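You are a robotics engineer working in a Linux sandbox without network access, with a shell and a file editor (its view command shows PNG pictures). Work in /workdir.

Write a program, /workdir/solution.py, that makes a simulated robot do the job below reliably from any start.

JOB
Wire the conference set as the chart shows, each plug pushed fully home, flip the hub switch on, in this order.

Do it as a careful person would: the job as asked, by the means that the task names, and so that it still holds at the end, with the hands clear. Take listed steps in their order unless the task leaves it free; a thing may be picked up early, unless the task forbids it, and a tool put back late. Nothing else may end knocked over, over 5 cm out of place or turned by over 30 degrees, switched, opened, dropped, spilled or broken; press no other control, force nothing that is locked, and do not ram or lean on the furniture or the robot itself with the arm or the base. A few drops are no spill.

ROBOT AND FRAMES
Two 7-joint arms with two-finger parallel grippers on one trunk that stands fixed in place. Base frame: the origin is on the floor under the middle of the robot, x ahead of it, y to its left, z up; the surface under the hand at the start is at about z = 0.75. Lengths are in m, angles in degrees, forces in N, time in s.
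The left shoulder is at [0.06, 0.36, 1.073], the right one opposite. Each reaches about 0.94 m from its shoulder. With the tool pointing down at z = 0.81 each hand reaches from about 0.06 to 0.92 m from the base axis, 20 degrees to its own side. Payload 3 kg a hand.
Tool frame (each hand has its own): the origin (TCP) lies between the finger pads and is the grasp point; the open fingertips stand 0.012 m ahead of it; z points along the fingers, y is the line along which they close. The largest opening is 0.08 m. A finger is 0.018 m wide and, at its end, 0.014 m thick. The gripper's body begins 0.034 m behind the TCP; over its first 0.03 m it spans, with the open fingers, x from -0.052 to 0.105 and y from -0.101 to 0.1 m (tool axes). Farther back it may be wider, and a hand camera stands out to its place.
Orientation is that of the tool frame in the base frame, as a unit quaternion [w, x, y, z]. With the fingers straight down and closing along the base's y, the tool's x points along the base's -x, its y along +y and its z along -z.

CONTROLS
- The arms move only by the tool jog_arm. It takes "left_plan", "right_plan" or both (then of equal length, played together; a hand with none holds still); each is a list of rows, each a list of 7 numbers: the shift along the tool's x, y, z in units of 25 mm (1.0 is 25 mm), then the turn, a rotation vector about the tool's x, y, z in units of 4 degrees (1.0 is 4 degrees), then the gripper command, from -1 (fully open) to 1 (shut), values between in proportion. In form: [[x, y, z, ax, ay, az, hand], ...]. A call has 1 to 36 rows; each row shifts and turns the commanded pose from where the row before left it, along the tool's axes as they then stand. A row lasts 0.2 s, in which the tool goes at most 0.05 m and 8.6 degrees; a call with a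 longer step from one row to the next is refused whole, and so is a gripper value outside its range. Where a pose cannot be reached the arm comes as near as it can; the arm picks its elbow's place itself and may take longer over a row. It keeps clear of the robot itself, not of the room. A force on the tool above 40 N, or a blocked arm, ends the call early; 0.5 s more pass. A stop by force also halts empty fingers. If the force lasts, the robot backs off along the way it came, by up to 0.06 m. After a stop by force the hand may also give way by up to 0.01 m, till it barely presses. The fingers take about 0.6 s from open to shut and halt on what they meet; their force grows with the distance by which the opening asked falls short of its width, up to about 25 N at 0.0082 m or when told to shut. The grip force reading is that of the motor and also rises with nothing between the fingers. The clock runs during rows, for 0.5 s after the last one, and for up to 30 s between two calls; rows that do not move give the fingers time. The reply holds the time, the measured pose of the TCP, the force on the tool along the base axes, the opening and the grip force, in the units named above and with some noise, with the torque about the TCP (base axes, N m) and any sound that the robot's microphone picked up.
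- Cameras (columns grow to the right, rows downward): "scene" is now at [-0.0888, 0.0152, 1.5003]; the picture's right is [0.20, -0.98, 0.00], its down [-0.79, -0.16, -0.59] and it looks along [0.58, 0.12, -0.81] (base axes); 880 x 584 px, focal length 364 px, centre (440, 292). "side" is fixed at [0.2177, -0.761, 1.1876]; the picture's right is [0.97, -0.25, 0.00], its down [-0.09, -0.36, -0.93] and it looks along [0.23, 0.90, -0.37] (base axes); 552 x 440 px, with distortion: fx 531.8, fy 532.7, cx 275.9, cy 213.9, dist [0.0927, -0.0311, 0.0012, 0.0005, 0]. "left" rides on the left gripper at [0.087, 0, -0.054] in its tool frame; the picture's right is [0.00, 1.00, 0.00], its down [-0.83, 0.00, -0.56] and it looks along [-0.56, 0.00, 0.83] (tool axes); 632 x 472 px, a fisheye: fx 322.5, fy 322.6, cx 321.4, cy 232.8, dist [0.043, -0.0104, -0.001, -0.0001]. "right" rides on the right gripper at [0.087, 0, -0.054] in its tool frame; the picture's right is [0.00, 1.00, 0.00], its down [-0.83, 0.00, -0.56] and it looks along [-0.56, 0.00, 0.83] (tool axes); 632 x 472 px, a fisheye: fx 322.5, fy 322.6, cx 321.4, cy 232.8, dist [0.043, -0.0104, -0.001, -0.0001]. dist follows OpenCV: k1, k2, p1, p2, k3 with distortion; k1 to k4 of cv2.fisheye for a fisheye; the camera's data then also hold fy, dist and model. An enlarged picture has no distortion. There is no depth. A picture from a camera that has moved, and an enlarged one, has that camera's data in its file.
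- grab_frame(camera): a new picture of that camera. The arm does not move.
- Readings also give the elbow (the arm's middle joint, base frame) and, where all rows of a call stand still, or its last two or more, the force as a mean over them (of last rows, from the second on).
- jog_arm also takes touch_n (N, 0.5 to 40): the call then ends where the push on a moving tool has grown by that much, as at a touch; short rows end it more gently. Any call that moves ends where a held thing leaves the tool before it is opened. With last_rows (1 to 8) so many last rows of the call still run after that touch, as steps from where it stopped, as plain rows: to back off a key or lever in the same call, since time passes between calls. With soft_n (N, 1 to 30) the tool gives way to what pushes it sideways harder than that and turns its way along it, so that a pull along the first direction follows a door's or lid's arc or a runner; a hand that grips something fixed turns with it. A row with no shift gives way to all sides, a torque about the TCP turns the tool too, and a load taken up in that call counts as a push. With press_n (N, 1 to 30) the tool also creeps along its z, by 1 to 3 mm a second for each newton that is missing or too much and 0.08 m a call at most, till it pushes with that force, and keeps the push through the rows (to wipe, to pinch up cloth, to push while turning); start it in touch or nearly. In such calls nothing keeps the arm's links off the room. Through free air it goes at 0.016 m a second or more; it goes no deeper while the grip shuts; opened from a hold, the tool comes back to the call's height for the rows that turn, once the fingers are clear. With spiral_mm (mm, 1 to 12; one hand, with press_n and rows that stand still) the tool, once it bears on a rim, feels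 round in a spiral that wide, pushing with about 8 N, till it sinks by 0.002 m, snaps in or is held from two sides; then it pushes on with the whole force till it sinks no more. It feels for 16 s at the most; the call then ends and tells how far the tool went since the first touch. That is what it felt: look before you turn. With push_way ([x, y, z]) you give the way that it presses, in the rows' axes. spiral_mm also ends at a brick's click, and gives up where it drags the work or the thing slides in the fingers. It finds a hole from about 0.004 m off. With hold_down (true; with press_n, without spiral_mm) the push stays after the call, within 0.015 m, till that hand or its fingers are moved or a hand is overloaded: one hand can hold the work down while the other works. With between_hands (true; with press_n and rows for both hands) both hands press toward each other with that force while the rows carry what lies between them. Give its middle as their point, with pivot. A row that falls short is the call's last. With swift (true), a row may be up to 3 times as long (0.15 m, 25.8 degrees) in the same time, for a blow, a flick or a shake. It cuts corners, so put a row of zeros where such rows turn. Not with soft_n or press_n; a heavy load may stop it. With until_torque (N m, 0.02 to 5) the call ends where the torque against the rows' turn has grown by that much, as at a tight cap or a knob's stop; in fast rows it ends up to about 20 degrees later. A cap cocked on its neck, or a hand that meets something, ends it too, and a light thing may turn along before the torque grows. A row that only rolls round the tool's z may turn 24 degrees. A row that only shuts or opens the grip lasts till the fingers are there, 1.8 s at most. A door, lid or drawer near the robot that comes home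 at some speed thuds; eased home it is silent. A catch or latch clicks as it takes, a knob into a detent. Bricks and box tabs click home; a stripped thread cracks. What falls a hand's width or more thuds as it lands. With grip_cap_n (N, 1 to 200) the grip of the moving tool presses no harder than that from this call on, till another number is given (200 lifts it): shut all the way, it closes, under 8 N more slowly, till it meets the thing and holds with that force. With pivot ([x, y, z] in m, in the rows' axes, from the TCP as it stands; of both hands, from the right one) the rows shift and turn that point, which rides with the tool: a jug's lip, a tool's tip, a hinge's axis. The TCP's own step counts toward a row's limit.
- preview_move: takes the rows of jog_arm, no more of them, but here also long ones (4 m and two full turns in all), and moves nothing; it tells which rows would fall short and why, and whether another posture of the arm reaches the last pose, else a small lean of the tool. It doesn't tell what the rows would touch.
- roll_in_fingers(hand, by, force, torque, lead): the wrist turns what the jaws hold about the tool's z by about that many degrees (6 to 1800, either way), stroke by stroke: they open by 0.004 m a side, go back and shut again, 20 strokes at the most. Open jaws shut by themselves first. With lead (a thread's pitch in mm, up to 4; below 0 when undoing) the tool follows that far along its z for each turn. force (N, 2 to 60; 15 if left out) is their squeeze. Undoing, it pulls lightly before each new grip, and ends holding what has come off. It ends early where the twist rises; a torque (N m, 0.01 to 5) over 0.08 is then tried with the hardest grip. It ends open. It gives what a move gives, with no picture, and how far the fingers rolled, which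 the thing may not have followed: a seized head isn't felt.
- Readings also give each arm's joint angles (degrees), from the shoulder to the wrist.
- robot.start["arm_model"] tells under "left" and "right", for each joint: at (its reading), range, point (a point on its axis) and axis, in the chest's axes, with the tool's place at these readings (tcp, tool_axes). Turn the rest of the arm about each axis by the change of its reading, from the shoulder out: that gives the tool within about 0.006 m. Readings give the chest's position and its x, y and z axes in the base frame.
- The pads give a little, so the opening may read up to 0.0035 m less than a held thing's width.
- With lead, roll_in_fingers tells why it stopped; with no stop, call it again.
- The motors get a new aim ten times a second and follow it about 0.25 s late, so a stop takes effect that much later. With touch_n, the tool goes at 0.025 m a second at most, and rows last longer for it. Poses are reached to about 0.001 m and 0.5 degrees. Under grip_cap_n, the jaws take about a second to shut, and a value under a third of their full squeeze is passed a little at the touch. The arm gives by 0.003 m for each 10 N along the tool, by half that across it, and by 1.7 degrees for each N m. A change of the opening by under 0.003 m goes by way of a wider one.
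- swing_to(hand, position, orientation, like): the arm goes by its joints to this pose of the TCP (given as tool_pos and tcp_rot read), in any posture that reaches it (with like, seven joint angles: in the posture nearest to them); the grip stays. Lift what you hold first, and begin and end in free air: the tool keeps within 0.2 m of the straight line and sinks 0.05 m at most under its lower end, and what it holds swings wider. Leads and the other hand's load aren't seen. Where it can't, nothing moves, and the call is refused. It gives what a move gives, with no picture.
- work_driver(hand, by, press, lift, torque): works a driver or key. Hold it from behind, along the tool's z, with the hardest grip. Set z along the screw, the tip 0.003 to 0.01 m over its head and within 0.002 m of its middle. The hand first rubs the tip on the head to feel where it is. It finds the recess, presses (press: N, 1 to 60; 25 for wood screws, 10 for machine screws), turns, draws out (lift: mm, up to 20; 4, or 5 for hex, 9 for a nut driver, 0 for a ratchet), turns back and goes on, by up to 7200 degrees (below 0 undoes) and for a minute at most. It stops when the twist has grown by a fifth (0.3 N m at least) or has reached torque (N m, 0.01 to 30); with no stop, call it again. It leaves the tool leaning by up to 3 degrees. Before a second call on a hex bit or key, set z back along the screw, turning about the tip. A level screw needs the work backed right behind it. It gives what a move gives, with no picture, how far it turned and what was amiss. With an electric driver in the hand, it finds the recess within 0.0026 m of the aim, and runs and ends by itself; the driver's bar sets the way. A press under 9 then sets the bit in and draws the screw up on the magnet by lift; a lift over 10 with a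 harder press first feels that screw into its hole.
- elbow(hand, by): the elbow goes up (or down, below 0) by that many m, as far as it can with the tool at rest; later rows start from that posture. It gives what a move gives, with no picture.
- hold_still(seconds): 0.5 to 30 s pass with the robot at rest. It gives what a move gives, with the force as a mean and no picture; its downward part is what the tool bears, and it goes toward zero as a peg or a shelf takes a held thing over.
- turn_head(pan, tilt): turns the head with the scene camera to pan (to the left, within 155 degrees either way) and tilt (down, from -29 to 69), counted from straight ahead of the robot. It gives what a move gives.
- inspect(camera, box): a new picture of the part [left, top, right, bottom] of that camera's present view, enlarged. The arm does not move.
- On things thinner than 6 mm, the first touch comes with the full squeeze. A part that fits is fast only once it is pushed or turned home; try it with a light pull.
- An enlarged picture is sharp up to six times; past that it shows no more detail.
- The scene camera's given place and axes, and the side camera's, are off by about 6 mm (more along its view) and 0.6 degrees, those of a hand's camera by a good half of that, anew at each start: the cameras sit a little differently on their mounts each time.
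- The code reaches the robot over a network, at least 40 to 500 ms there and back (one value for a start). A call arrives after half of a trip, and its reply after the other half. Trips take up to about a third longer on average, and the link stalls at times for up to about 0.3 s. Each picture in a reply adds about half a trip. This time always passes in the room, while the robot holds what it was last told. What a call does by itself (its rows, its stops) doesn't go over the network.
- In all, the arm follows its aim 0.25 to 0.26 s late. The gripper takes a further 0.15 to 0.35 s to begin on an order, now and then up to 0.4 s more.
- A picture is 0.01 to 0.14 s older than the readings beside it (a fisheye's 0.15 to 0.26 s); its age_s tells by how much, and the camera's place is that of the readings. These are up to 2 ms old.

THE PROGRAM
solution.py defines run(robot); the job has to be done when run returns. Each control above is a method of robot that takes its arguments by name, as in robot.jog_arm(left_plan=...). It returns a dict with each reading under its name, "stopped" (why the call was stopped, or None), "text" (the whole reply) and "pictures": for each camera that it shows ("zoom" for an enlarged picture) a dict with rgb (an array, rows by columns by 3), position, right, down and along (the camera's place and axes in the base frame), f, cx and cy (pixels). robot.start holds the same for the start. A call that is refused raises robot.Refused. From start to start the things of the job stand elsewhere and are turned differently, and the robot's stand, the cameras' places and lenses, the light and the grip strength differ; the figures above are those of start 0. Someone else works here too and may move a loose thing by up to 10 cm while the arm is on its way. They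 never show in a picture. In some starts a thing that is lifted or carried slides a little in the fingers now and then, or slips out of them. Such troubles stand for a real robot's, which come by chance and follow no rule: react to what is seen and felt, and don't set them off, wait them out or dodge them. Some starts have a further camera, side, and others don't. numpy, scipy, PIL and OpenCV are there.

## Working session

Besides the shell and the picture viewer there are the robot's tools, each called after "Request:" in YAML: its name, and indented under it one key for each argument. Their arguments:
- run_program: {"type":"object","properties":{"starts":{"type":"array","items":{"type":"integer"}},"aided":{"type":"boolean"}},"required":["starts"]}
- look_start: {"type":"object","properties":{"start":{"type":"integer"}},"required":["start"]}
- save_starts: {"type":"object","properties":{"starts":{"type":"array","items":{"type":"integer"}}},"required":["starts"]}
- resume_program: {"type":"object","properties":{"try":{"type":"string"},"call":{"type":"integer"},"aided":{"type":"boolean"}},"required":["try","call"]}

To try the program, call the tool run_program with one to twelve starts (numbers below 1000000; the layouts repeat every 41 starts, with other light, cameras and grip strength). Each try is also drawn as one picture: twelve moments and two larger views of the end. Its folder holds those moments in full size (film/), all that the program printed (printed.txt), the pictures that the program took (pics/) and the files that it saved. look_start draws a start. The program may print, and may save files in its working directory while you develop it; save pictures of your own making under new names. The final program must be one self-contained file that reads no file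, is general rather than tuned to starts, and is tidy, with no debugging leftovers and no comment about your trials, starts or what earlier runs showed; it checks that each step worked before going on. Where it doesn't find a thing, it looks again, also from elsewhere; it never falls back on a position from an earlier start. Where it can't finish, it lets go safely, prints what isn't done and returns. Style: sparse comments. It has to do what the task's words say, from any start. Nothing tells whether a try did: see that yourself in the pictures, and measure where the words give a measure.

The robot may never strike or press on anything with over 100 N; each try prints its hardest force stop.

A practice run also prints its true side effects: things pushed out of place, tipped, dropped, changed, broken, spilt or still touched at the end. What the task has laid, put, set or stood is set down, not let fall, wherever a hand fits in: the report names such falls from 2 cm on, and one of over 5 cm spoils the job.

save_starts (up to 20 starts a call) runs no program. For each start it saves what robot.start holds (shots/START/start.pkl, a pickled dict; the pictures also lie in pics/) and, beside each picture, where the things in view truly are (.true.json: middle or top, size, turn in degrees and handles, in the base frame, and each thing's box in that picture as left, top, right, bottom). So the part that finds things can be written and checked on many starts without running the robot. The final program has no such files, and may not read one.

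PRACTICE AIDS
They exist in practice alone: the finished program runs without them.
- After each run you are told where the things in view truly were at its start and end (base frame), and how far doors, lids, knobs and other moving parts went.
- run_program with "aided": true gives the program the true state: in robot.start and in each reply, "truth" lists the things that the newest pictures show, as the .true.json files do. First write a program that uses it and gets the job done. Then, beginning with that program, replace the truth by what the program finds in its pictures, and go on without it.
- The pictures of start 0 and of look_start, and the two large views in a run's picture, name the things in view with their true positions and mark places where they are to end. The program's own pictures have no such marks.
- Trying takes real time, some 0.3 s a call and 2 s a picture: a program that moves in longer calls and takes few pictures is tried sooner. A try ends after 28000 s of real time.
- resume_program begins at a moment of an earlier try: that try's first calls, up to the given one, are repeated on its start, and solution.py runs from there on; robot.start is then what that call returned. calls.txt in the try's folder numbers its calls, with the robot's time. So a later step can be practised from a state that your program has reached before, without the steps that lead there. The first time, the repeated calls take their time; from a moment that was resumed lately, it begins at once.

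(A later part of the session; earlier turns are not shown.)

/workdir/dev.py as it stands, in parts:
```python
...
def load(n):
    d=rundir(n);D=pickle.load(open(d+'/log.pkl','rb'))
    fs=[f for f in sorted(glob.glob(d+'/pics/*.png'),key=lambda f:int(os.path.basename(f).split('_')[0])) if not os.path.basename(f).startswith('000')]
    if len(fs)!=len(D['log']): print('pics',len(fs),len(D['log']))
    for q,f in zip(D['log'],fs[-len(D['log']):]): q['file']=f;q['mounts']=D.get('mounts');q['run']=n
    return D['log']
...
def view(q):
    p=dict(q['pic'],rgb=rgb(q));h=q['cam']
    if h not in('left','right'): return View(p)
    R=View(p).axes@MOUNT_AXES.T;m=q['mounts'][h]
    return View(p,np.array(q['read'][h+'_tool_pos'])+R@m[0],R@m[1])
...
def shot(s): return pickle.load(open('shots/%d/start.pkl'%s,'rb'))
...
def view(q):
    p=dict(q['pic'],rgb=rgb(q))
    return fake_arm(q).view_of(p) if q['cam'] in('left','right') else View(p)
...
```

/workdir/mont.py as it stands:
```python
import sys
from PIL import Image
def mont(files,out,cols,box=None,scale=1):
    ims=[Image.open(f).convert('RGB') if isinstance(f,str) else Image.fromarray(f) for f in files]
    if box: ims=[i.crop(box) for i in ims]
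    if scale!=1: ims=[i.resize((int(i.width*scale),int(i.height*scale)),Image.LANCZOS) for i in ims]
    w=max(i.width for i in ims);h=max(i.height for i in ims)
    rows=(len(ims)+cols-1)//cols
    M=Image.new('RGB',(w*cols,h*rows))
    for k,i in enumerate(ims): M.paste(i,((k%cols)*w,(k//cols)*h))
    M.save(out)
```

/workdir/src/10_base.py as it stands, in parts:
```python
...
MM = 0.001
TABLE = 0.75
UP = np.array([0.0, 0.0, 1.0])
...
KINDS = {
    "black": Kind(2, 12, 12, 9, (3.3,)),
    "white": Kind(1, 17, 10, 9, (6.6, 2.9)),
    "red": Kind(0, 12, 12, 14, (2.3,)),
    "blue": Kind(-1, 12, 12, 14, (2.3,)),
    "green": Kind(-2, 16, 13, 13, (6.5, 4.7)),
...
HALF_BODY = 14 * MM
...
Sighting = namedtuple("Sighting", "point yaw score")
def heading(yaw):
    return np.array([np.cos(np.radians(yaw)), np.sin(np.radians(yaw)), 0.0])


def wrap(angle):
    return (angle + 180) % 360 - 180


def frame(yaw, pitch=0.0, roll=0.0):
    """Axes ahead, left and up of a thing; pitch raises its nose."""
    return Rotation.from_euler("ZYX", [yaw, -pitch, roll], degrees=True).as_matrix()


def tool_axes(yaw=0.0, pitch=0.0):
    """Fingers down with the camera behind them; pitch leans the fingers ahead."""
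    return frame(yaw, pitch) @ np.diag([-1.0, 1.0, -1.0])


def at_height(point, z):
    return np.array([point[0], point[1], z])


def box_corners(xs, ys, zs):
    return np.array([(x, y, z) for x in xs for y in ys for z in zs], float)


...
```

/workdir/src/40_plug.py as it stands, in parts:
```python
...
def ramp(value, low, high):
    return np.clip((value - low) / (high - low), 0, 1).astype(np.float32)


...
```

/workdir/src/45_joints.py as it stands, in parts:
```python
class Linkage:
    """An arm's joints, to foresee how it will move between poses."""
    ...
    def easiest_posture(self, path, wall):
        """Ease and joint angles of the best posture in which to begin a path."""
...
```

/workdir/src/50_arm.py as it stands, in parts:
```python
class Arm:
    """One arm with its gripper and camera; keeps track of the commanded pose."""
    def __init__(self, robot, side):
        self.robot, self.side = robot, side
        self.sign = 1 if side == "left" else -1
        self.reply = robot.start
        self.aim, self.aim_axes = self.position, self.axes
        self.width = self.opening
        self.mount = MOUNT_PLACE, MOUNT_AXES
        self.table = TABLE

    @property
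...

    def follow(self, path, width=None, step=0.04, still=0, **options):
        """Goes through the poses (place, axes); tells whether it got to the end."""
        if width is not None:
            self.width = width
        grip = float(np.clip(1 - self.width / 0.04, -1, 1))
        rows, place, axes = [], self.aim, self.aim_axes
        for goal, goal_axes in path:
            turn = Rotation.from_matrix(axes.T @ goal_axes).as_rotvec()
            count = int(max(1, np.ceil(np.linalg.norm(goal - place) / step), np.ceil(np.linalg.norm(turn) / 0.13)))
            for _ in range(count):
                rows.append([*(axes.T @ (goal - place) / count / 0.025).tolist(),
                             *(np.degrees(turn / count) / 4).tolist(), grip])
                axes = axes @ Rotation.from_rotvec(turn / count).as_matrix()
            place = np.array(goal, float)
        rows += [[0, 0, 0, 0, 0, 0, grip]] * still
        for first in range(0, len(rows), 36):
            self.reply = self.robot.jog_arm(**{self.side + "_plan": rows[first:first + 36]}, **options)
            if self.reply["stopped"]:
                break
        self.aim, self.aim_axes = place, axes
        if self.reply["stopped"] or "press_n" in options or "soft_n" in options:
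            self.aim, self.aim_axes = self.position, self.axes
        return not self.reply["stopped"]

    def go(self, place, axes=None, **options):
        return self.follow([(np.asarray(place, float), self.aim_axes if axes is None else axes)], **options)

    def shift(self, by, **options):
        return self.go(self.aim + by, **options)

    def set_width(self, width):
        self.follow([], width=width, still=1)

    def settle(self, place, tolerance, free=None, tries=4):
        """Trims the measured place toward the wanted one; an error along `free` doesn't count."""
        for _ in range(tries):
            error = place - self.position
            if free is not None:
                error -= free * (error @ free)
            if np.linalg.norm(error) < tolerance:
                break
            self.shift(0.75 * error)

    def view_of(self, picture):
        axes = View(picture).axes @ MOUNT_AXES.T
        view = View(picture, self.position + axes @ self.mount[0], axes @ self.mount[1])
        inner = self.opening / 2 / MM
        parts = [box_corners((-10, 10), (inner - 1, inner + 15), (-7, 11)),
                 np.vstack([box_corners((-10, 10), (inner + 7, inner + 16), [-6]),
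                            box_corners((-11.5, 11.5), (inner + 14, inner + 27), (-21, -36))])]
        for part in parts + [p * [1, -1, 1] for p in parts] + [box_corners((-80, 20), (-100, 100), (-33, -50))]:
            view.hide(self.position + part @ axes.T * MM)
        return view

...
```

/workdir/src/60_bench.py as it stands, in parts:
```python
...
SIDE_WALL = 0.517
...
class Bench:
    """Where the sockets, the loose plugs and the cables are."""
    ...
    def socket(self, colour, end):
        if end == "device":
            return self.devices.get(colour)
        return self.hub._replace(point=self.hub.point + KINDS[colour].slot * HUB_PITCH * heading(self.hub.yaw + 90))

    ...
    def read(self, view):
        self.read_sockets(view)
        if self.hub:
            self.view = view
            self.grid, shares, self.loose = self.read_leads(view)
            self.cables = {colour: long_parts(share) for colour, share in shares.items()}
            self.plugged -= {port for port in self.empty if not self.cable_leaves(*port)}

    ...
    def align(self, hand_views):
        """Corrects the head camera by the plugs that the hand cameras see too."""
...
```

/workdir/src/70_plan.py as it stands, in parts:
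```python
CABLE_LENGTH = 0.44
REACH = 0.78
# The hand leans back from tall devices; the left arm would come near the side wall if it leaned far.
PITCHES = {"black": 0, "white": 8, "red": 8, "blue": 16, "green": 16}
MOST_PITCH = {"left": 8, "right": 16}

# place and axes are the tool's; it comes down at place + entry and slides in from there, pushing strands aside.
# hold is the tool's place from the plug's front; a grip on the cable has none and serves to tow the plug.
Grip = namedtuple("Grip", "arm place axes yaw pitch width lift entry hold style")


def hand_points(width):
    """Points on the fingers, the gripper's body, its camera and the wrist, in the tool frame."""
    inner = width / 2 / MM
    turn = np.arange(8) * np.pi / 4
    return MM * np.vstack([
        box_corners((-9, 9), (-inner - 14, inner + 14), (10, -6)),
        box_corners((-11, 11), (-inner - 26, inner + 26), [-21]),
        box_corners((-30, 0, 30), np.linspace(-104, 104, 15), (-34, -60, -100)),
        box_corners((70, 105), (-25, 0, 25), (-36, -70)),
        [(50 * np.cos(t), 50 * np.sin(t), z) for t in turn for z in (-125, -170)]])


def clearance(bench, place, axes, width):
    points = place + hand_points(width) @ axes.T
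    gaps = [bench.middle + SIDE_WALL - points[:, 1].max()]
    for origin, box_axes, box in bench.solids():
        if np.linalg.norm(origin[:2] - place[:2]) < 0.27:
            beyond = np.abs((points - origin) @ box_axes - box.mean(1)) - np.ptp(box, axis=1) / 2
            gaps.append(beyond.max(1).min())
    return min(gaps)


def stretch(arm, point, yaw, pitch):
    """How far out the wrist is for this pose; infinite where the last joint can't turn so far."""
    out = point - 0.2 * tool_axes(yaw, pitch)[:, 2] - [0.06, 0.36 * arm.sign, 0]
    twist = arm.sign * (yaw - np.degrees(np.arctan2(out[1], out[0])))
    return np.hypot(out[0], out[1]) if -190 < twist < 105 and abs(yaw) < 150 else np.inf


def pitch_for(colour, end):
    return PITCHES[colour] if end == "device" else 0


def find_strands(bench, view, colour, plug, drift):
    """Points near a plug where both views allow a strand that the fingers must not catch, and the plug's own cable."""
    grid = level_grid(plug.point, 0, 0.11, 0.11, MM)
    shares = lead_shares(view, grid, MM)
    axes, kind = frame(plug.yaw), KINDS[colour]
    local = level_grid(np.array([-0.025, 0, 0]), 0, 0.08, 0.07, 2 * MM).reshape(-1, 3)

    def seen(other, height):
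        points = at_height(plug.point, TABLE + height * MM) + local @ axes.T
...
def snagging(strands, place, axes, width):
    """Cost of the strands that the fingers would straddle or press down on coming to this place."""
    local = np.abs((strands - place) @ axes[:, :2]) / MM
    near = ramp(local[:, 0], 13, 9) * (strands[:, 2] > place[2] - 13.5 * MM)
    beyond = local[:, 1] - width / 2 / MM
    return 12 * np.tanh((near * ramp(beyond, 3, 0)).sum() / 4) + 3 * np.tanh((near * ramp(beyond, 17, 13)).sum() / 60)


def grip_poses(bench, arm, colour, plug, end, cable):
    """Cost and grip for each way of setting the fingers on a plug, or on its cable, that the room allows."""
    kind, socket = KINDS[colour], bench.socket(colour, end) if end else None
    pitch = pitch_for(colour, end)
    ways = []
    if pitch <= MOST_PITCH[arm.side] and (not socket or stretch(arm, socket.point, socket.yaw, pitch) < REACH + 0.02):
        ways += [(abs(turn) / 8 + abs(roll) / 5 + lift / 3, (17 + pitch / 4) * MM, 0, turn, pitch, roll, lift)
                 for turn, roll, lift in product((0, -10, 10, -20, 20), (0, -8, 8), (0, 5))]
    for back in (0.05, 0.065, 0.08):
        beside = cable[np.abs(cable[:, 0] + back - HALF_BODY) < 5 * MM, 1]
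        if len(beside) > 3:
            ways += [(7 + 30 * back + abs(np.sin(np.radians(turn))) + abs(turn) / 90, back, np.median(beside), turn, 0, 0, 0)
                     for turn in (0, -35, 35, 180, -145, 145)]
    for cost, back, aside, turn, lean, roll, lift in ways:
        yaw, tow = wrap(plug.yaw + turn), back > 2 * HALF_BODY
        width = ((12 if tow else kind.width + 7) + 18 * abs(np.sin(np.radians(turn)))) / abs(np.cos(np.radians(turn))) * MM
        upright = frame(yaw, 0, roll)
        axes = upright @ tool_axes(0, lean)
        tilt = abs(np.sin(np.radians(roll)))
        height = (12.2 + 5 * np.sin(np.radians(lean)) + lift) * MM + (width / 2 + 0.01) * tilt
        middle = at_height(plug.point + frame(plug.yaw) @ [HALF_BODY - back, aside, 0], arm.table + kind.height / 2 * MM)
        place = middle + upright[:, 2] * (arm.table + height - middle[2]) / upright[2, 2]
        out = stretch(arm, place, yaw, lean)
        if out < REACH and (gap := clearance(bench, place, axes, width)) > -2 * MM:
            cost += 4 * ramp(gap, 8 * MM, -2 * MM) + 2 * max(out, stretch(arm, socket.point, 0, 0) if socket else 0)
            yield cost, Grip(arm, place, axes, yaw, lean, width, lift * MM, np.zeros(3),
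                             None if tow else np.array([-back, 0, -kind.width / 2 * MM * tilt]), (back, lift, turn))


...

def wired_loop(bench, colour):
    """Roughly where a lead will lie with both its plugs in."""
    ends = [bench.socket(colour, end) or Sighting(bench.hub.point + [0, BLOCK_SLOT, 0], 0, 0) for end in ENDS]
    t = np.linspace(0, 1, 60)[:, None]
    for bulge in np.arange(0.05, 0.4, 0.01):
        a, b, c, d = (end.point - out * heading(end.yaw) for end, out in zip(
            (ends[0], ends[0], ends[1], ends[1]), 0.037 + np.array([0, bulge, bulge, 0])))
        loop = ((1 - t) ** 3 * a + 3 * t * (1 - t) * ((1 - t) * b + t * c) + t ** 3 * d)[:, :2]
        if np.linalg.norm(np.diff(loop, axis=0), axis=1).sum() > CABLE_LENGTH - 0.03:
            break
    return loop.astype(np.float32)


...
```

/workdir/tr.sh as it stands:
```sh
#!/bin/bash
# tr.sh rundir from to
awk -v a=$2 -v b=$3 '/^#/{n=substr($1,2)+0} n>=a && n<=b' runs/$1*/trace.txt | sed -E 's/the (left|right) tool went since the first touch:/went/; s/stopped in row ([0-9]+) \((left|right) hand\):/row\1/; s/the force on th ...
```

```bash
cd /workdir && python - <<'E'
import re
def sub(f,a,b,c=1):
    s=open(f).read();assert a in s,(f,a);open(f,'w').write(s.replace(a,b,c))
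def between(f,a,b,new):
    s=open(f).read();i=s.index(a);j=s.index(b,i);open(f,'w').write(s[:i]+new+s[j:])
f='src/50_arm.py'
sub(f,'''        self.table = TABLE
''','''        self.linkage = Linkage(robot.start["arm_model"][side], robot.start["chest position"])
        self.table, self.felt_table = TABLE, False
        self.snaps = 0
''')
between(f,'    def follow(','    def go(','''    def follow(self, path, width=None, step=0.04, still=0, **options):
        """Goes through the poses (place, axes); tells whether it got to the end."""
        if width is not None:
            self.width = width
        grip = float(np.clip(1 - self.width / 0.04, -1, 1))
        rows = []
        for place, axes in between([(self.aim, self.aim_axes)] + path, step):
            turn = Rotation.from_matrix(self.aim_axes.T @ axes).as_rotvec(degrees=True)
            rows.append([*(self.aim_axes.T @ (place - self.aim) / 0.025).tolist(), *(turn / 4).tolist(), grip])
            self.aim, self.aim_axes = place, axes
        rows += [[0, 0, 0, 0, 0, 0, grip]] * still
        for first in range(0, len(rows), 36):
            self.reply = self.robot.jog_arm(**{self.side + "_plan": rows[first:first + 36]}, **options)
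            self.snaps += "snap" in self.reply["text"]
            if self.reply["stopped"]:
                break
        if self.reply["stopped"] or "press_n" in options:
            self.aim, self.aim_axes = self.position, self.axes
        return not self.reply["stopped"]

    def swing(self, place, axes, posture):
        turn = np.roll(Rotation.from_matrix(axes).as_quat(), 1)
        try:
            self.reply = self.robot.swing_to(hand=self.side, position=place.tolist(), orientation=turn.tolist(),
                                             like=posture.tolist())
        except self.robot.Refused:
            return self.go(place, axes)
        self.aim, self.aim_axes = (self.position, self.axes) if self.reply["stopped"] else (place, axes)
        return not self.reply["stopped"]

''')
between(f,'    def settle(','    def view_of(','''    def settle(self, place, free):
        """Trims the measured place toward the wanted one; an error along `free` doesn't count."""
        for _ in range(2):
            error = place - self.position
            error -= free * (error @ free)
            if np.linalg.norm(error) > MM:
                self.shift(0.7 * error)

''')

f='src/70_plan.py'
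between(f,'CABLE_LENGTH','def clearance','''CABLE_LENGTH = 0.44
REACH = 0.78
CARRY_HEIGHT = TABLE + 0.075
SAFE_HEIGHT = TABLE + 0.23
EASY = 0.25
# The hand leans back from tall devices, and then holds a plug farther behind its front.
HOLDS = {0: 17 * MM, 8: 19 * MM, 20: 25 * MM, 25: 30 * MM}

# place and axes are the tool's; it comes down at place + entry and slides in from there, pushing strands aside.
# hold is the tool's place from the plug's front; a grip on the cable has none and serves to tow the plug.
# A grip without a socket serves to lay the plug down elsewhere.
Grip = namedtuple("Grip", "arm colour socket place axes pitch width lift hold style entry posture", defaults=(None, None))


def hand_points(width):
    """Points on the fingers, the gripper's body with its box and its camera, and the wrist, in the tool frame."""
    inner = width / 2 / MM
    turn = np.arange(8) * np.pi / 4
    return MM * np.vstack([
        box_corners((-9, 9), (-inner - 14, inner + 14), (10, -6)),
        box_corners((-11, 11), (-inner - 26, inner + 26), [-21]),
        *(box_corners((-30 + abs(y) / 13, 0, 30 - abs(y) / 13), [y], (-34, -60, -100)) for y in np.linspace(-104, 104, 15)),
        box_corners([-52], (-21, 0, 21), (-48, -69, -90)),
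        box_corners((70, 105), (-25, 0, 25), (-42, -70)),
        [(48 * np.cos(t), 48 * np.sin(t), z) for t in turn for z in (-125, -170)]])


''')
between(f,'def pitch_for','def find_strands','''def backed_off(bench, place, axes):
    """The place, drawn away from the wall and the devices till the hand has room."""
    place = np.minimum(place, [np.inf, bench.middle + SIDE_WALL - 0.115, np.inf])
    for _ in range(12):
        place[0] -= 5 * MM * (clearance(bench, place, axes, 0.02) < 0.01)
    return place


def lift_path(bench, grip):
    """Back out from under any strand, up, and round till the plug faces ahead."""
    out = grip.place + at_height(grip.entry, 5 * MM)
    raised, ahead = at_height(out, CARRY_HEIGHT), tool_axes(0, grip.pitch)
    return [(out, grip.axes), (raised, grip.axes), (backed_off(bench, np.minimum(raised, [0.49, 1, 1]), ahead), ahead)]


def sight_path(bench, grip, socket, side):
    """To where the hand camera sees a socket past the held plug."""
    axes = tool_axes(0, grip.pitch)
    place = backed_off(bench, at_height(socket.point + [-0.064, 0.045 * side, 0], TABLE + (110 + grip.pitch) * MM), axes)
    return [(place - [0.025, 0, 0.01 + grip.pitch * MM], axes), (place, axes)]


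def near_side(bench, grip, socket):
    return 1 if grip.place[1] > socket.point[1] and socket.point[1] < bench.middle + SIDE_WALL - 0.16 else -1


def entry_path(grip, socket):
    """To where the held plug's pin stands just before a socket."""
    way, axes = heading(socket.yaw), tool_axes(socket.yaw, grip.pitch)
    start = socket.point + frame(socket.yaw) @ grip.hold - (KINDS[grip.colour].pin + 6) * MM * way
    return [(start - 0.01 * way + 0.025 * UP, axes), (start, axes)]


def route(bench, grip):
    """The poses that a grip commits the arm to."""
    path = [(at_height(grip.place, SAFE_HEIGHT), grip.axes), (grip.place, grip.axes)] + lift_path(bench, grip)
    if grip.socket:
        path += sight_path(bench, grip, grip.socket, near_side(bench, grip, grip.socket)) + entry_path(grip, grip.socket)
    return path


''')
between(f,'def grip_poses','def wired_loop','''def seating_cost(bench, arm, colour, socket, pitch):
    """How badly the hand, leaning so, fits in where a plug is home."""
    seat = socket.point - HOLDS[pitch] * heading(socket.yaw) + 9 * MM * UP
    out = stretch(arm, seat, socket.yaw, pitch)
    gap = clearance(bench, seat, tool_axes(socket.yaw, pitch), KINDS[colour].width * MM)
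    return 2 * out + 12 * ramp(gap, 2 * MM, -3 * MM) if out < REACH else np.inf


def grip_poses(bench, arm, colour, plug, socket, cable):
    """Cost and grip for each way of setting the fingers on a plug, or on its cable, that the room allows."""
    kind = KINDS[colour]
    uses = [(8, None, pitch) for pitch in list(HOLDS)[:3]]
    uses += [(seating_cost(bench, arm, colour, socket, pitch), socket, pitch) for pitch in HOLDS if socket]
    ways = [(cost + pitch / 15 + abs(turn) / 8 + abs(roll) / 5 + lift / 3, goal, HOLDS[pitch], 0, turn, pitch, roll, lift)
            for cost, goal, pitch in uses if cost < 13
            for turn, roll, lift in product((0, -10, 10, -20, 20), (0, -8, 8), (0, 5)) if pitch < 20 or not lift]
    for back in (0.05, 0.065, 0.08):
        beside = cable[np.abs(cable[:, 0] + back - HALF_BODY) < 5 * MM, 1]
        if len(beside) > 3:
            ways += [(8 + 30 * back + abs(np.sin(np.radians(turn))) + abs(turn) / 90, None, back, np.median(beside),
                      turn, 0, 0, 0) for turn in (0, -35, 35, 180, -145, 145)]
    for cost, goal, back, aside, turn, pitch, roll, lift in ways:
        yaw, tow = wrap(plug.yaw + turn), back > 0.04
        width = ((12 if tow else kind.width + 7) + 18 * abs(np.sin(np.radians(turn)))) / abs(np.cos(np.radians(turn))) * MM
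        upright = frame(yaw, 0, roll)
        axes = upright @ tool_axes(0, pitch)
        tilt = abs(np.sin(np.radians(roll)))
        height = tip_depth(pitch) + lift * MM + (width / 2 + 0.01) * tilt
        middle = at_height(plug.point + frame(plug.yaw) @ [HALF_BODY - back, aside, 0], arm.table + kind.height / 2 * MM)
        place = middle + upright[:, 2] * (arm.table + height - middle[2]) / upright[2, 2]
        out = stretch(arm, place, yaw, pitch)
        if out < REACH and (gap := clearance(bench, place, axes, width)) > -2 * MM:
            yield cost + 4 * ramp(gap, 8 * MM, -2 * MM) + out, Grip(
                arm, colour, goal, place, axes, pitch, width, lift * MM,
                None if tow else np.array([-back, 0, height - (kind.height + kind.width * tilt) / 2 * MM]),
                (goal is None, back, lift, turn))


def tip_depth(pitch):
    """How far the fingertips stand below the tool's origin."""
    return (12.3 * np.cos(np.radians(pitch)) + 8 * np.sin(np.radians(pitch))) * MM


def best_grip(bench, arms, colour, plug, socket, failed, strands=None, cable=None):
    """The cheapest grip; without a close look at the strands, the cable is taken to be straight and free."""
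    if cable is None:
        cable = np.outer(np.arange(-0.09, 0, 2 * MM), [1, 0, 0])
    entries = [(0, 0)]
    if strands is not None:
        entries += [(along, 0) for along in (-12, 12, -24, 24, -36, 36)]
        entries += [(0, side * aside) for side in (-1, 1) for aside in (5, 10, 16, 23, 30)]
    options = []
    for arm in arms:
        for cost, grip in grip_poses(bench, arm, colour, plug, socket, cable):
            for along, aside in entries if grip.hold is not None else entries[:1]:
                rise = (KINDS[colour].height + 1.5 if aside else 5 if along else 0) * MM
                entry = frame(plug.yaw) @ [along * MM, aside * MM, max(rise - grip.lift, 0)]
                style = grip.style + (np.sign(along), np.sign(aside))
                total = cost + 2.5 * failed[style] + 2 * failed[grip.socket is None, grip.hold is None]
                if strands is not None:
                    total += snagging(strands, grip.place + entry, grip.axes, grip.width)
                if along or aside:
                    low = strands[strands[:, 2] < TABLE + min(rise, 10 * MM)]
                    total += 1.2 + abs(along) / 30 + abs(aside) / 12 + snagging(low, grip.place, grip.axes, grip.width) / 3
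                options.append((total, grip._replace(entry=entry, style=style)))
    awkward = set()
    for _, grip in sorted(options, key=lambda option: option[0]):
        key = grip.arm.side, grip.socket is None, grip.axes[:, 0].round(2).tobytes()
        if key in awkward or grip.entry.any() and clearance(bench, grip.place + grip.entry, grip.axes, grip.width) < 2 * MM:
            continue
        ease, posture = grip.arm.linkage.easiest_posture(route(bench, grip), bench.middle + SIDE_WALL)
        if ease > EASY:
            return grip._replace(posture=posture)
        awkward.add(key)
    return None


''')
E
cat > t2.py <<'E'
exec(open('dev.py').read())
S=shot(2)
class FR: start=S
def mkbench(mid=0.013,x=0.58):
    b=Bench(None);b.hub=Sighting(np.array([x,mid,0.782]),0,1)
    for c,y in dict(black=.39,white=.29,red=.18,blue=-.17,green=-.31).items(): b.devices[c]=Sighting(np.array([x,mid+y,0.782]),0,1)
    return b
arms=[Arm(FR,'left'),Arm(FR,'right')]
if __name__=='__main__':
  for c,end,pts in (('green','device',product((0.40,0.44,0.5),(-0.35,-0.25,-0.15))),('white','device',product((0.40,0.52),(-0.2,-0.05,0.1))),('green','hub',product((0.40,0.52),(-0.3,))),('blue','device',product((0.40,0.52),(0.3,0.1)))):
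    for x,y in pts:
        o=[];t=time.time()
        for yaw in (-35,-10,10,35):
            b=mkbench();g=best_grip(b,arms,c,Sighting(np.array([x,y,0.756]),yaw,1),b.socket(c,end),Counter())
            o.append('None' if g is None else '%s p%d t%d %s %.2f %s'%(g.arm.side[0],g.pitch,g.style[3],'S' if g.socket else 'tow' if g.hold is None else 'relay',g.arm.linkage.ease(g.posture,route(b,g),0.53),g.posture[[0,2,4,5]].round().astype(int)))
        print(c,end,x,y,*o,'%.1fs'%(time.time()-t),sep=' | ')
E
python t2.py | sed 's/  */ /g'
```

```text
green | device | 0.4 | -0.35 | l p25 t0 S 0.53 [ 80 -17 -5 32] | l p25 t0 S 0.53 [ 76 -10 -20 47] | l p25 t0 S 0.53 [ 76 -8 -21 63] | r p25 t20 S 0.51 [-131 101 -54 49] | 2.7s
green | device | 0.4 | -0.25 | l p25 t0 S 0.88 [ 87 -26 -3 20] | l p25 t0 S 0.88 [ 77 -13 -25 36] | l p25 t0 S 0.88 [ 76 -10 -25 49] | l p25 t0 S 0.88 [ 96 -37 1 63] | 1.7s
green | device | 0.4 | -0.15 | r p25 t0 S 0.76 [150 -96 55 46] | r p25 t0 S 0.38 [-10 58 14 15] | l p25 t0 S 0.88 [ 74 -13 -32 40] | l p25 t0 S 0.88 [106 -47 -4 52] | 1.4s
green | device | 0.44 | -0.35 | r p25 t0 S 0.56 [ 72 -48 132 -30] | r p25 t0 S 0.61 [ 52 -64 -86 37] | r p25 t0 S 0.61 [-49 65 86 36] | r p25 t0 S 0.48 [ -74 52 -128 -30] | 1.0s
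green | device | 0.44 | -0.25 | l p25 t0 S 0.88 [ 76 -18 -7 22] | l p25 t0 S 0.88 [ 73 -13 -23 35] | r p25 t0 S 0.43 [ 66 -64 -83 28] | r p25 t0 S 0.61 [-44 68 88 45] | 1.5s
green | device | 0.44 | -0.15 | r p25 t0 S 0.69 [-40 87 55 43] | r p25 t0 S 0.42 [ 162 -125 -5 12] | l p25 t0 S 0.88 [ 71 -13 -30 40] | l p25 t0 S 0.88 [ 87 -30 -14 53] | 1.4s
green | device | 0.5 | -0.35 | r p25 t0 S 0.54 [116 -95 64 27] | l p25 t0 S 0.53 [ 74 -19 -6 50] | r p25 t0 S 0.44 [-59 71 80 25] | r p25 t0 S 0.56 [-113 96 -65 26] | 1.1s
green | device | 0.5 | -0.25 | r p25 t0 S 0.85 [123 -92 62 36] | r p25 t0 S 0.52 [127 -96 67 21] | l p25 t0 S 0.88 [ 67 -10 -23 50] | r p25 t0 S 0.42 [ 32 -15 39 8] | 1.2s
green | device | 0.5 | -0.15 | r p25 t0 S 0.91 [126 -89 57 43] | r p25 t0 S 0.74 [128 -89 65 29] | r p25 t0 S 0.44 [-79 99 -74 24] | r p25 t0 S 0.60 [-78 92 -70 18] | 1.2s
white | device | 0.4 | -0.2 | l p20 t0 S 1.00 [126 -72 62 41] | l p20 t0 S 1.00 [127 -75 54 47] | l p20 t0 S 0.91 [126 -76 49 55] | l p20 t0 S 0.62 [121 -75 43 67] | 1.6s
white | device | 0.4 | -0.05 | l p20 t0 S 0.89 [140 -83 62 30] | l p20 t0 S 0.89 [141 -84 57 36] | l p20 t0 S 0.79 [140 -84 51 44] | l p20 t0 S 0.49 [101 -46 -17 43] | 1.4s
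white | device | 0.4 | 0.1 | r p25 t0 S 0.79 [-49 104 29 52] | l p25 t0 S 0.35 [-6 55 14 7] | l p20 t0 S 0.46 [ 166 -118 10 21] | l p20 t0 S 0.48 [ 158 -111 4 32] | 1.6s
white | device | 0.52 | -0.2 | l p25 t0 S 1.00 [109 -67 67 40] | l p20 t0 S 1.00 [108 -70 56 51] | l p20 t0 S 0.94 [106 -72 51 58] | l p25 t0 S 0.41 [ 80 -31 -5 60] | 1.5s
white | device | 0.52 | -0.05 | l p25 t0 S 0.95 [115 -71 72 30] | l p20 t0 S 0.99 [116 -75 60 40] | l p20 t0 S 0.86 [117 -77 54 46] | l p25 t0 S 0.42 [ 83 -37 -16 44] | 1.5s
white | device | 0.52 | 0.1 | l p25 t0 S 0.46 [119 -83 71 21] | l p20 t0 S 0.74 [120 -84 62 30] | l p20 t0 S 0.73 [121 -85 57 35] | l p25 t0 S 0.38 [110 -75 -15 30] | 1.4s
green | hub | 0.4 | -0.3 | r p0 t0 S 0.86 [ 127 -111 58 63] | r p0 t0 S 0.62 [ 8 3 2 39] | r p0 t0 S 0.61 [13 -3 -2 39] | r p0 t0 S 0.62 [-2 14 9 39] | 1.5s
green | hub | 0.52 | -0.3 | r p20 t0 S 0.80 [113 -93 61 37] | r p0 t0 S 1.00 [16 -8 -1 39] | r p0 t0 S 1.00 [12 -5 0 39] | r p20 t0 S 0.82 [-99 94 -64 31] | 1.3s
blue | device | 0.4 | 0.3 | r p20 t0 S 0.93 [ 86 -28 1 69] | r p20 t0 S 1.00 [118 -72 48 62] | r p20 t0 S 1.00 [114 -66 46 53] | r p20 t0 S 0.98 [ 23 53 -62 51] | 1.5s
blue | device | 0.4 | 0.1 | r p20 t0 S 1.00 [132 -84 51 62] | r p20 t0 S 0.96 [ 91 -34 -20 35] | r p20 t0 S 0.88 [ 95 -39 -18 25] | r p20 t0 S 0.94 [ 50 3 -22 18] | 1.2s
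blue | device | 0.52 | 0.3 | l p20 t20 S 0.48 [ 117 -103 64 26] | r p20 t0 S 0.70 [ 78 -33 9 60] | r p20 t0 S 0.97 [ 29 50 -64 65] | r p25 t0 S 0.75 [ 74 -22 8 31] | 1.9s
blue | device | 0.52 | 0.1 | r p25 t0 S 1.00 [114 -80 49 61] | r p20 t0 S 0.96 [ 11 41 -50 48] | r p20 t0 S 0.96 [ 60 -14 -16 27] | r p25 t0 S 0.83 [ 35 8 -25 14] | 1.4s
```

```bash
cd /workdir && grep -E "find_socket|snap|sank" runs/010*/trace.txt | grep -A1 -E "find_socket (green|blue)" | sed -E 's/the (left|right) tool went since the first touch:/went/; s/stopped in row.*//' | cut -c1-170 | head -30; ./tr.sh 011 0 30 | cut -c1-150 | sed -n 5,14p
```

```text
   > find_socket green S([575.4 -57.8] -2.6 0.98)
#155 328.0 r push_home [573.4 -61.3 789.4] F [-1.7, 0.2, 0.1] w 0.0152 [ 24  34   6 115  -6  32  36] went [0.0221, -0.0046, 0.0005] heard: snap 
   > find_socket green S([ 573.1 -309.9] -3.1 0.97)
#179 375.6 r push_home [ 563.9 -313.1  791.3] F [-3.6, -0.4, -0.9] w 0.0149 [ 24  29 -26 142 -45 -15  52] went [0.0265, -0.0051, -0.0009] 
   > find_socket green S([ 587.  -313.4] 0.3 0.97)
#190 412.1 r push_home [ 563.8 -313.5  790.9] F [-2.7, 0.2, -1.9] w 0.0149 [ 17  27 -16 145 -25 -14  29] went [0.0127, 0.0003, -0.0006] 
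   > find_socket green None
   > find_socket green S([ 560.1 -309.5] 0.6 0.97)
#208 462.6 r push_home [ 557.8 -307.   797.8] F [-1.6, -0.1, -0.4] w 0.0149 [  6  24  -2 146  -7  -9  11] went [0.0215, 0.0007, 0.0036] 
   > find_socket green S([ 593.1 -307.3] 0.0 0.97)
#232 518.8 r push_home [ 562.7 -308.1  791.9] F [-3.0, 0.1, -1.4] w 0.0152 [ 14  26 -14 143 -34 -12  37] went [0.0063, -0.0004, 0.0021] 
   > find_socket green S([ 588.7 -301.2] -1.9 0.97)
#246 559.5 r push_home [ 561.7 -303.5  789.8] F [-1.5, 0.8, -2.0] w 0.0152 [ 18  27 -15 145 -19 -13  25] went [0.0085, -0.0034, 0.0002] 
   > find_socket green None
   > find_socket green S([ 563.6 -302.1] -1.4 0.96)
#264 609.3 r push_home [ 563.4 -302.9  791.9] F [-4.0, 0.6, -1.6] w 0.0152 [ 23  28 -20 145 -23 -15  32] went [0.0327, -0.0028, -0.0014] 
   > find_socket green S([ 590.8 -303.8] -0.0 0.97)
#288 653.4 r push_home [ 565.  -304.3  792. ] F [-3.4, -0.8, -1.1] w 0.0151 [ 29  32 -33 138 -63 -18  69] went [0.0094, -0.0009, -0.0004] 
--
   > find_socket green S([ 590.7 -299.8] -1.6 0.97)
#302 707.1 r push_home [ 564.1 -303.5  788.3] F [-3.1, 0.7, -1.1] w 0.0151 [ 20  30 -19 144 -30 -20  37] went [0.0051, -0.0005, -0.0018] 
   > find_socket blue S([ 575.5 -154.9] -4.3 0.97)
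#325 753.0 r push_home [ 570.3 -156.   794.6] F [-1.4, 0.1, 0.3] w 0.0113 [ -7  31  24 128 -60  20  74] went [0.0253, -0.0033, 0.001] heard: snap 
   > find_socket blue None
   > find_socket blue None
   > find_socket blue S([588.7 -24.3] 2.8 0.98)
#355 826.2 r push_home [571.8 -25.4 790.8] F [-1.2, -0.2, 0.2] w 0.0112 [ 20  37  13 111 -12  36  38] went [0.0082, 0.0, 0.0011] heard: snap 
#9 19.1 r [ 529.5 -317.6 792.4] F [-0.2, -0.2, -0.3] w 0.0152 [ 10 22 -11 148 -36 -7 37] e-343
#10 20.8 r [ 538.4 -320.1 792.4] F [-1.2, 0.1, 0.2] w 0.0152 [ 8 23 -10 146 -36 -6 36] e-344 touch
#11 22.1 r [ 539.8 -319.4 791.9] F [-0.2, -0.4, -0.2] w 0.0152 [ 6 23 -8 146 -36 -6 36] e-348
#12 23.4 r [ 540.1 -319.3 792. ] F [-0.3, -0.3, 0.0] w 0.0152 [ 7 23 -8 146 -36 -6 36] e-348 touch
#13 24.9 r [ 537.1 -319.8 795.4] F [-11.1, 0.5, 6.5] w 0.0152 [ -9 22 9 144 -31 6 29] e-376
#14 26.2 r [ 536.4 -320. 795.3] F [-5.5, -0.9, 0.6] w 0.0152 [ -9 21 8 145 -32 5 30] e-375 touch
#15 27.8 r [ 541.9 -319.7 792.1] F [-0.6, -0.4, 0.4] w 0.0152 [ 28 28 -29 148 -34 -20 40] e-297
#16 29.6 r [ 549.8 -320.6 791.7] F [-1.1, 0.5, 0.1] w 0.0152 [ 27 29 -28 146 -35 -20 40] e-299 touch
#17 31.1 r [ 541.6 -319.8 792. ] F [0.1, -0.1, -0.7] w 0.0152 [ 29 32 -26 152 -15 -32 25] e-279
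#18 33.5 r [ 558.1 -319.3 791.8] F [-0.2, -0.1, 0.4] w 0.0152 [ 28 32 -25 149 -16 -30 25] e-281 touch
```

```bash
cd /workdir && cat > t3.py <<'E'
exec(open('dev.py').read())
for d in sorted(glob.glob('runs/009_*')):
    L=load(d);Q=[q for q in L if q['cam']=='scene']
    b=Bench(None)
    for q in Q:
        if q['pic']['f']>500:
            b.empty,b.loose=set(),{c:[] for c in KINDS};b.read(view(q));break
    hv=[view(q) for q in L if q['cam'] in('left','right') and q['read'][q['cam']+'_tool_pos'][2]>1.05 and q['pic']['f']<900 and q['pic'].get('model')!='fisheye'][:3]
    b.align(hv)
    print(d[-2:],len(hv),'hub %.0f,%.0f/%.0f'%(b.hub.point[0]*1e3,b.hub.point[1]*1e3,b.hub.yaw),*['%s %.0f/%.0f'%(c[:3],s.point[0]*1e3,s.yaw) for c,s in b.devices.items()])
E
python t3.py
```

```text
41 3 hub 582,108/-2 whi 578/7 red 595/1 blu 591/-1 gre 578/2
43 3 hub 577,16/-1 bla 583/0 whi 573/-7 red 593/3 blu 578/-4 gre 575/-2
46 3 hub 579,9/1 bla 582/-1 whi 581/-1 red 577/-10 blu 588/-2 gre 577/3
50 3 hub 591,13/0 bla 581/12 whi 586/0 red 586/-3 blu 580/-1 gre 579/7
52 3 hub 592,10/0 bla 576/-6 whi 587/-5 red 589/-7 blu 590/1 gre 577/3
54 3 hub 585,18/2 whi 582/-1 red 585/16 blu 567/-6 gre 588/-1
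56 3 hub 581,16/-2 whi 574/-1 red 593/-1 blu 586/5 gre 596/1
58 3 hub 579,17/-1 bla 576/6 whi 588/7 red 579/0 blu 567/-2 gre 593/-0
```

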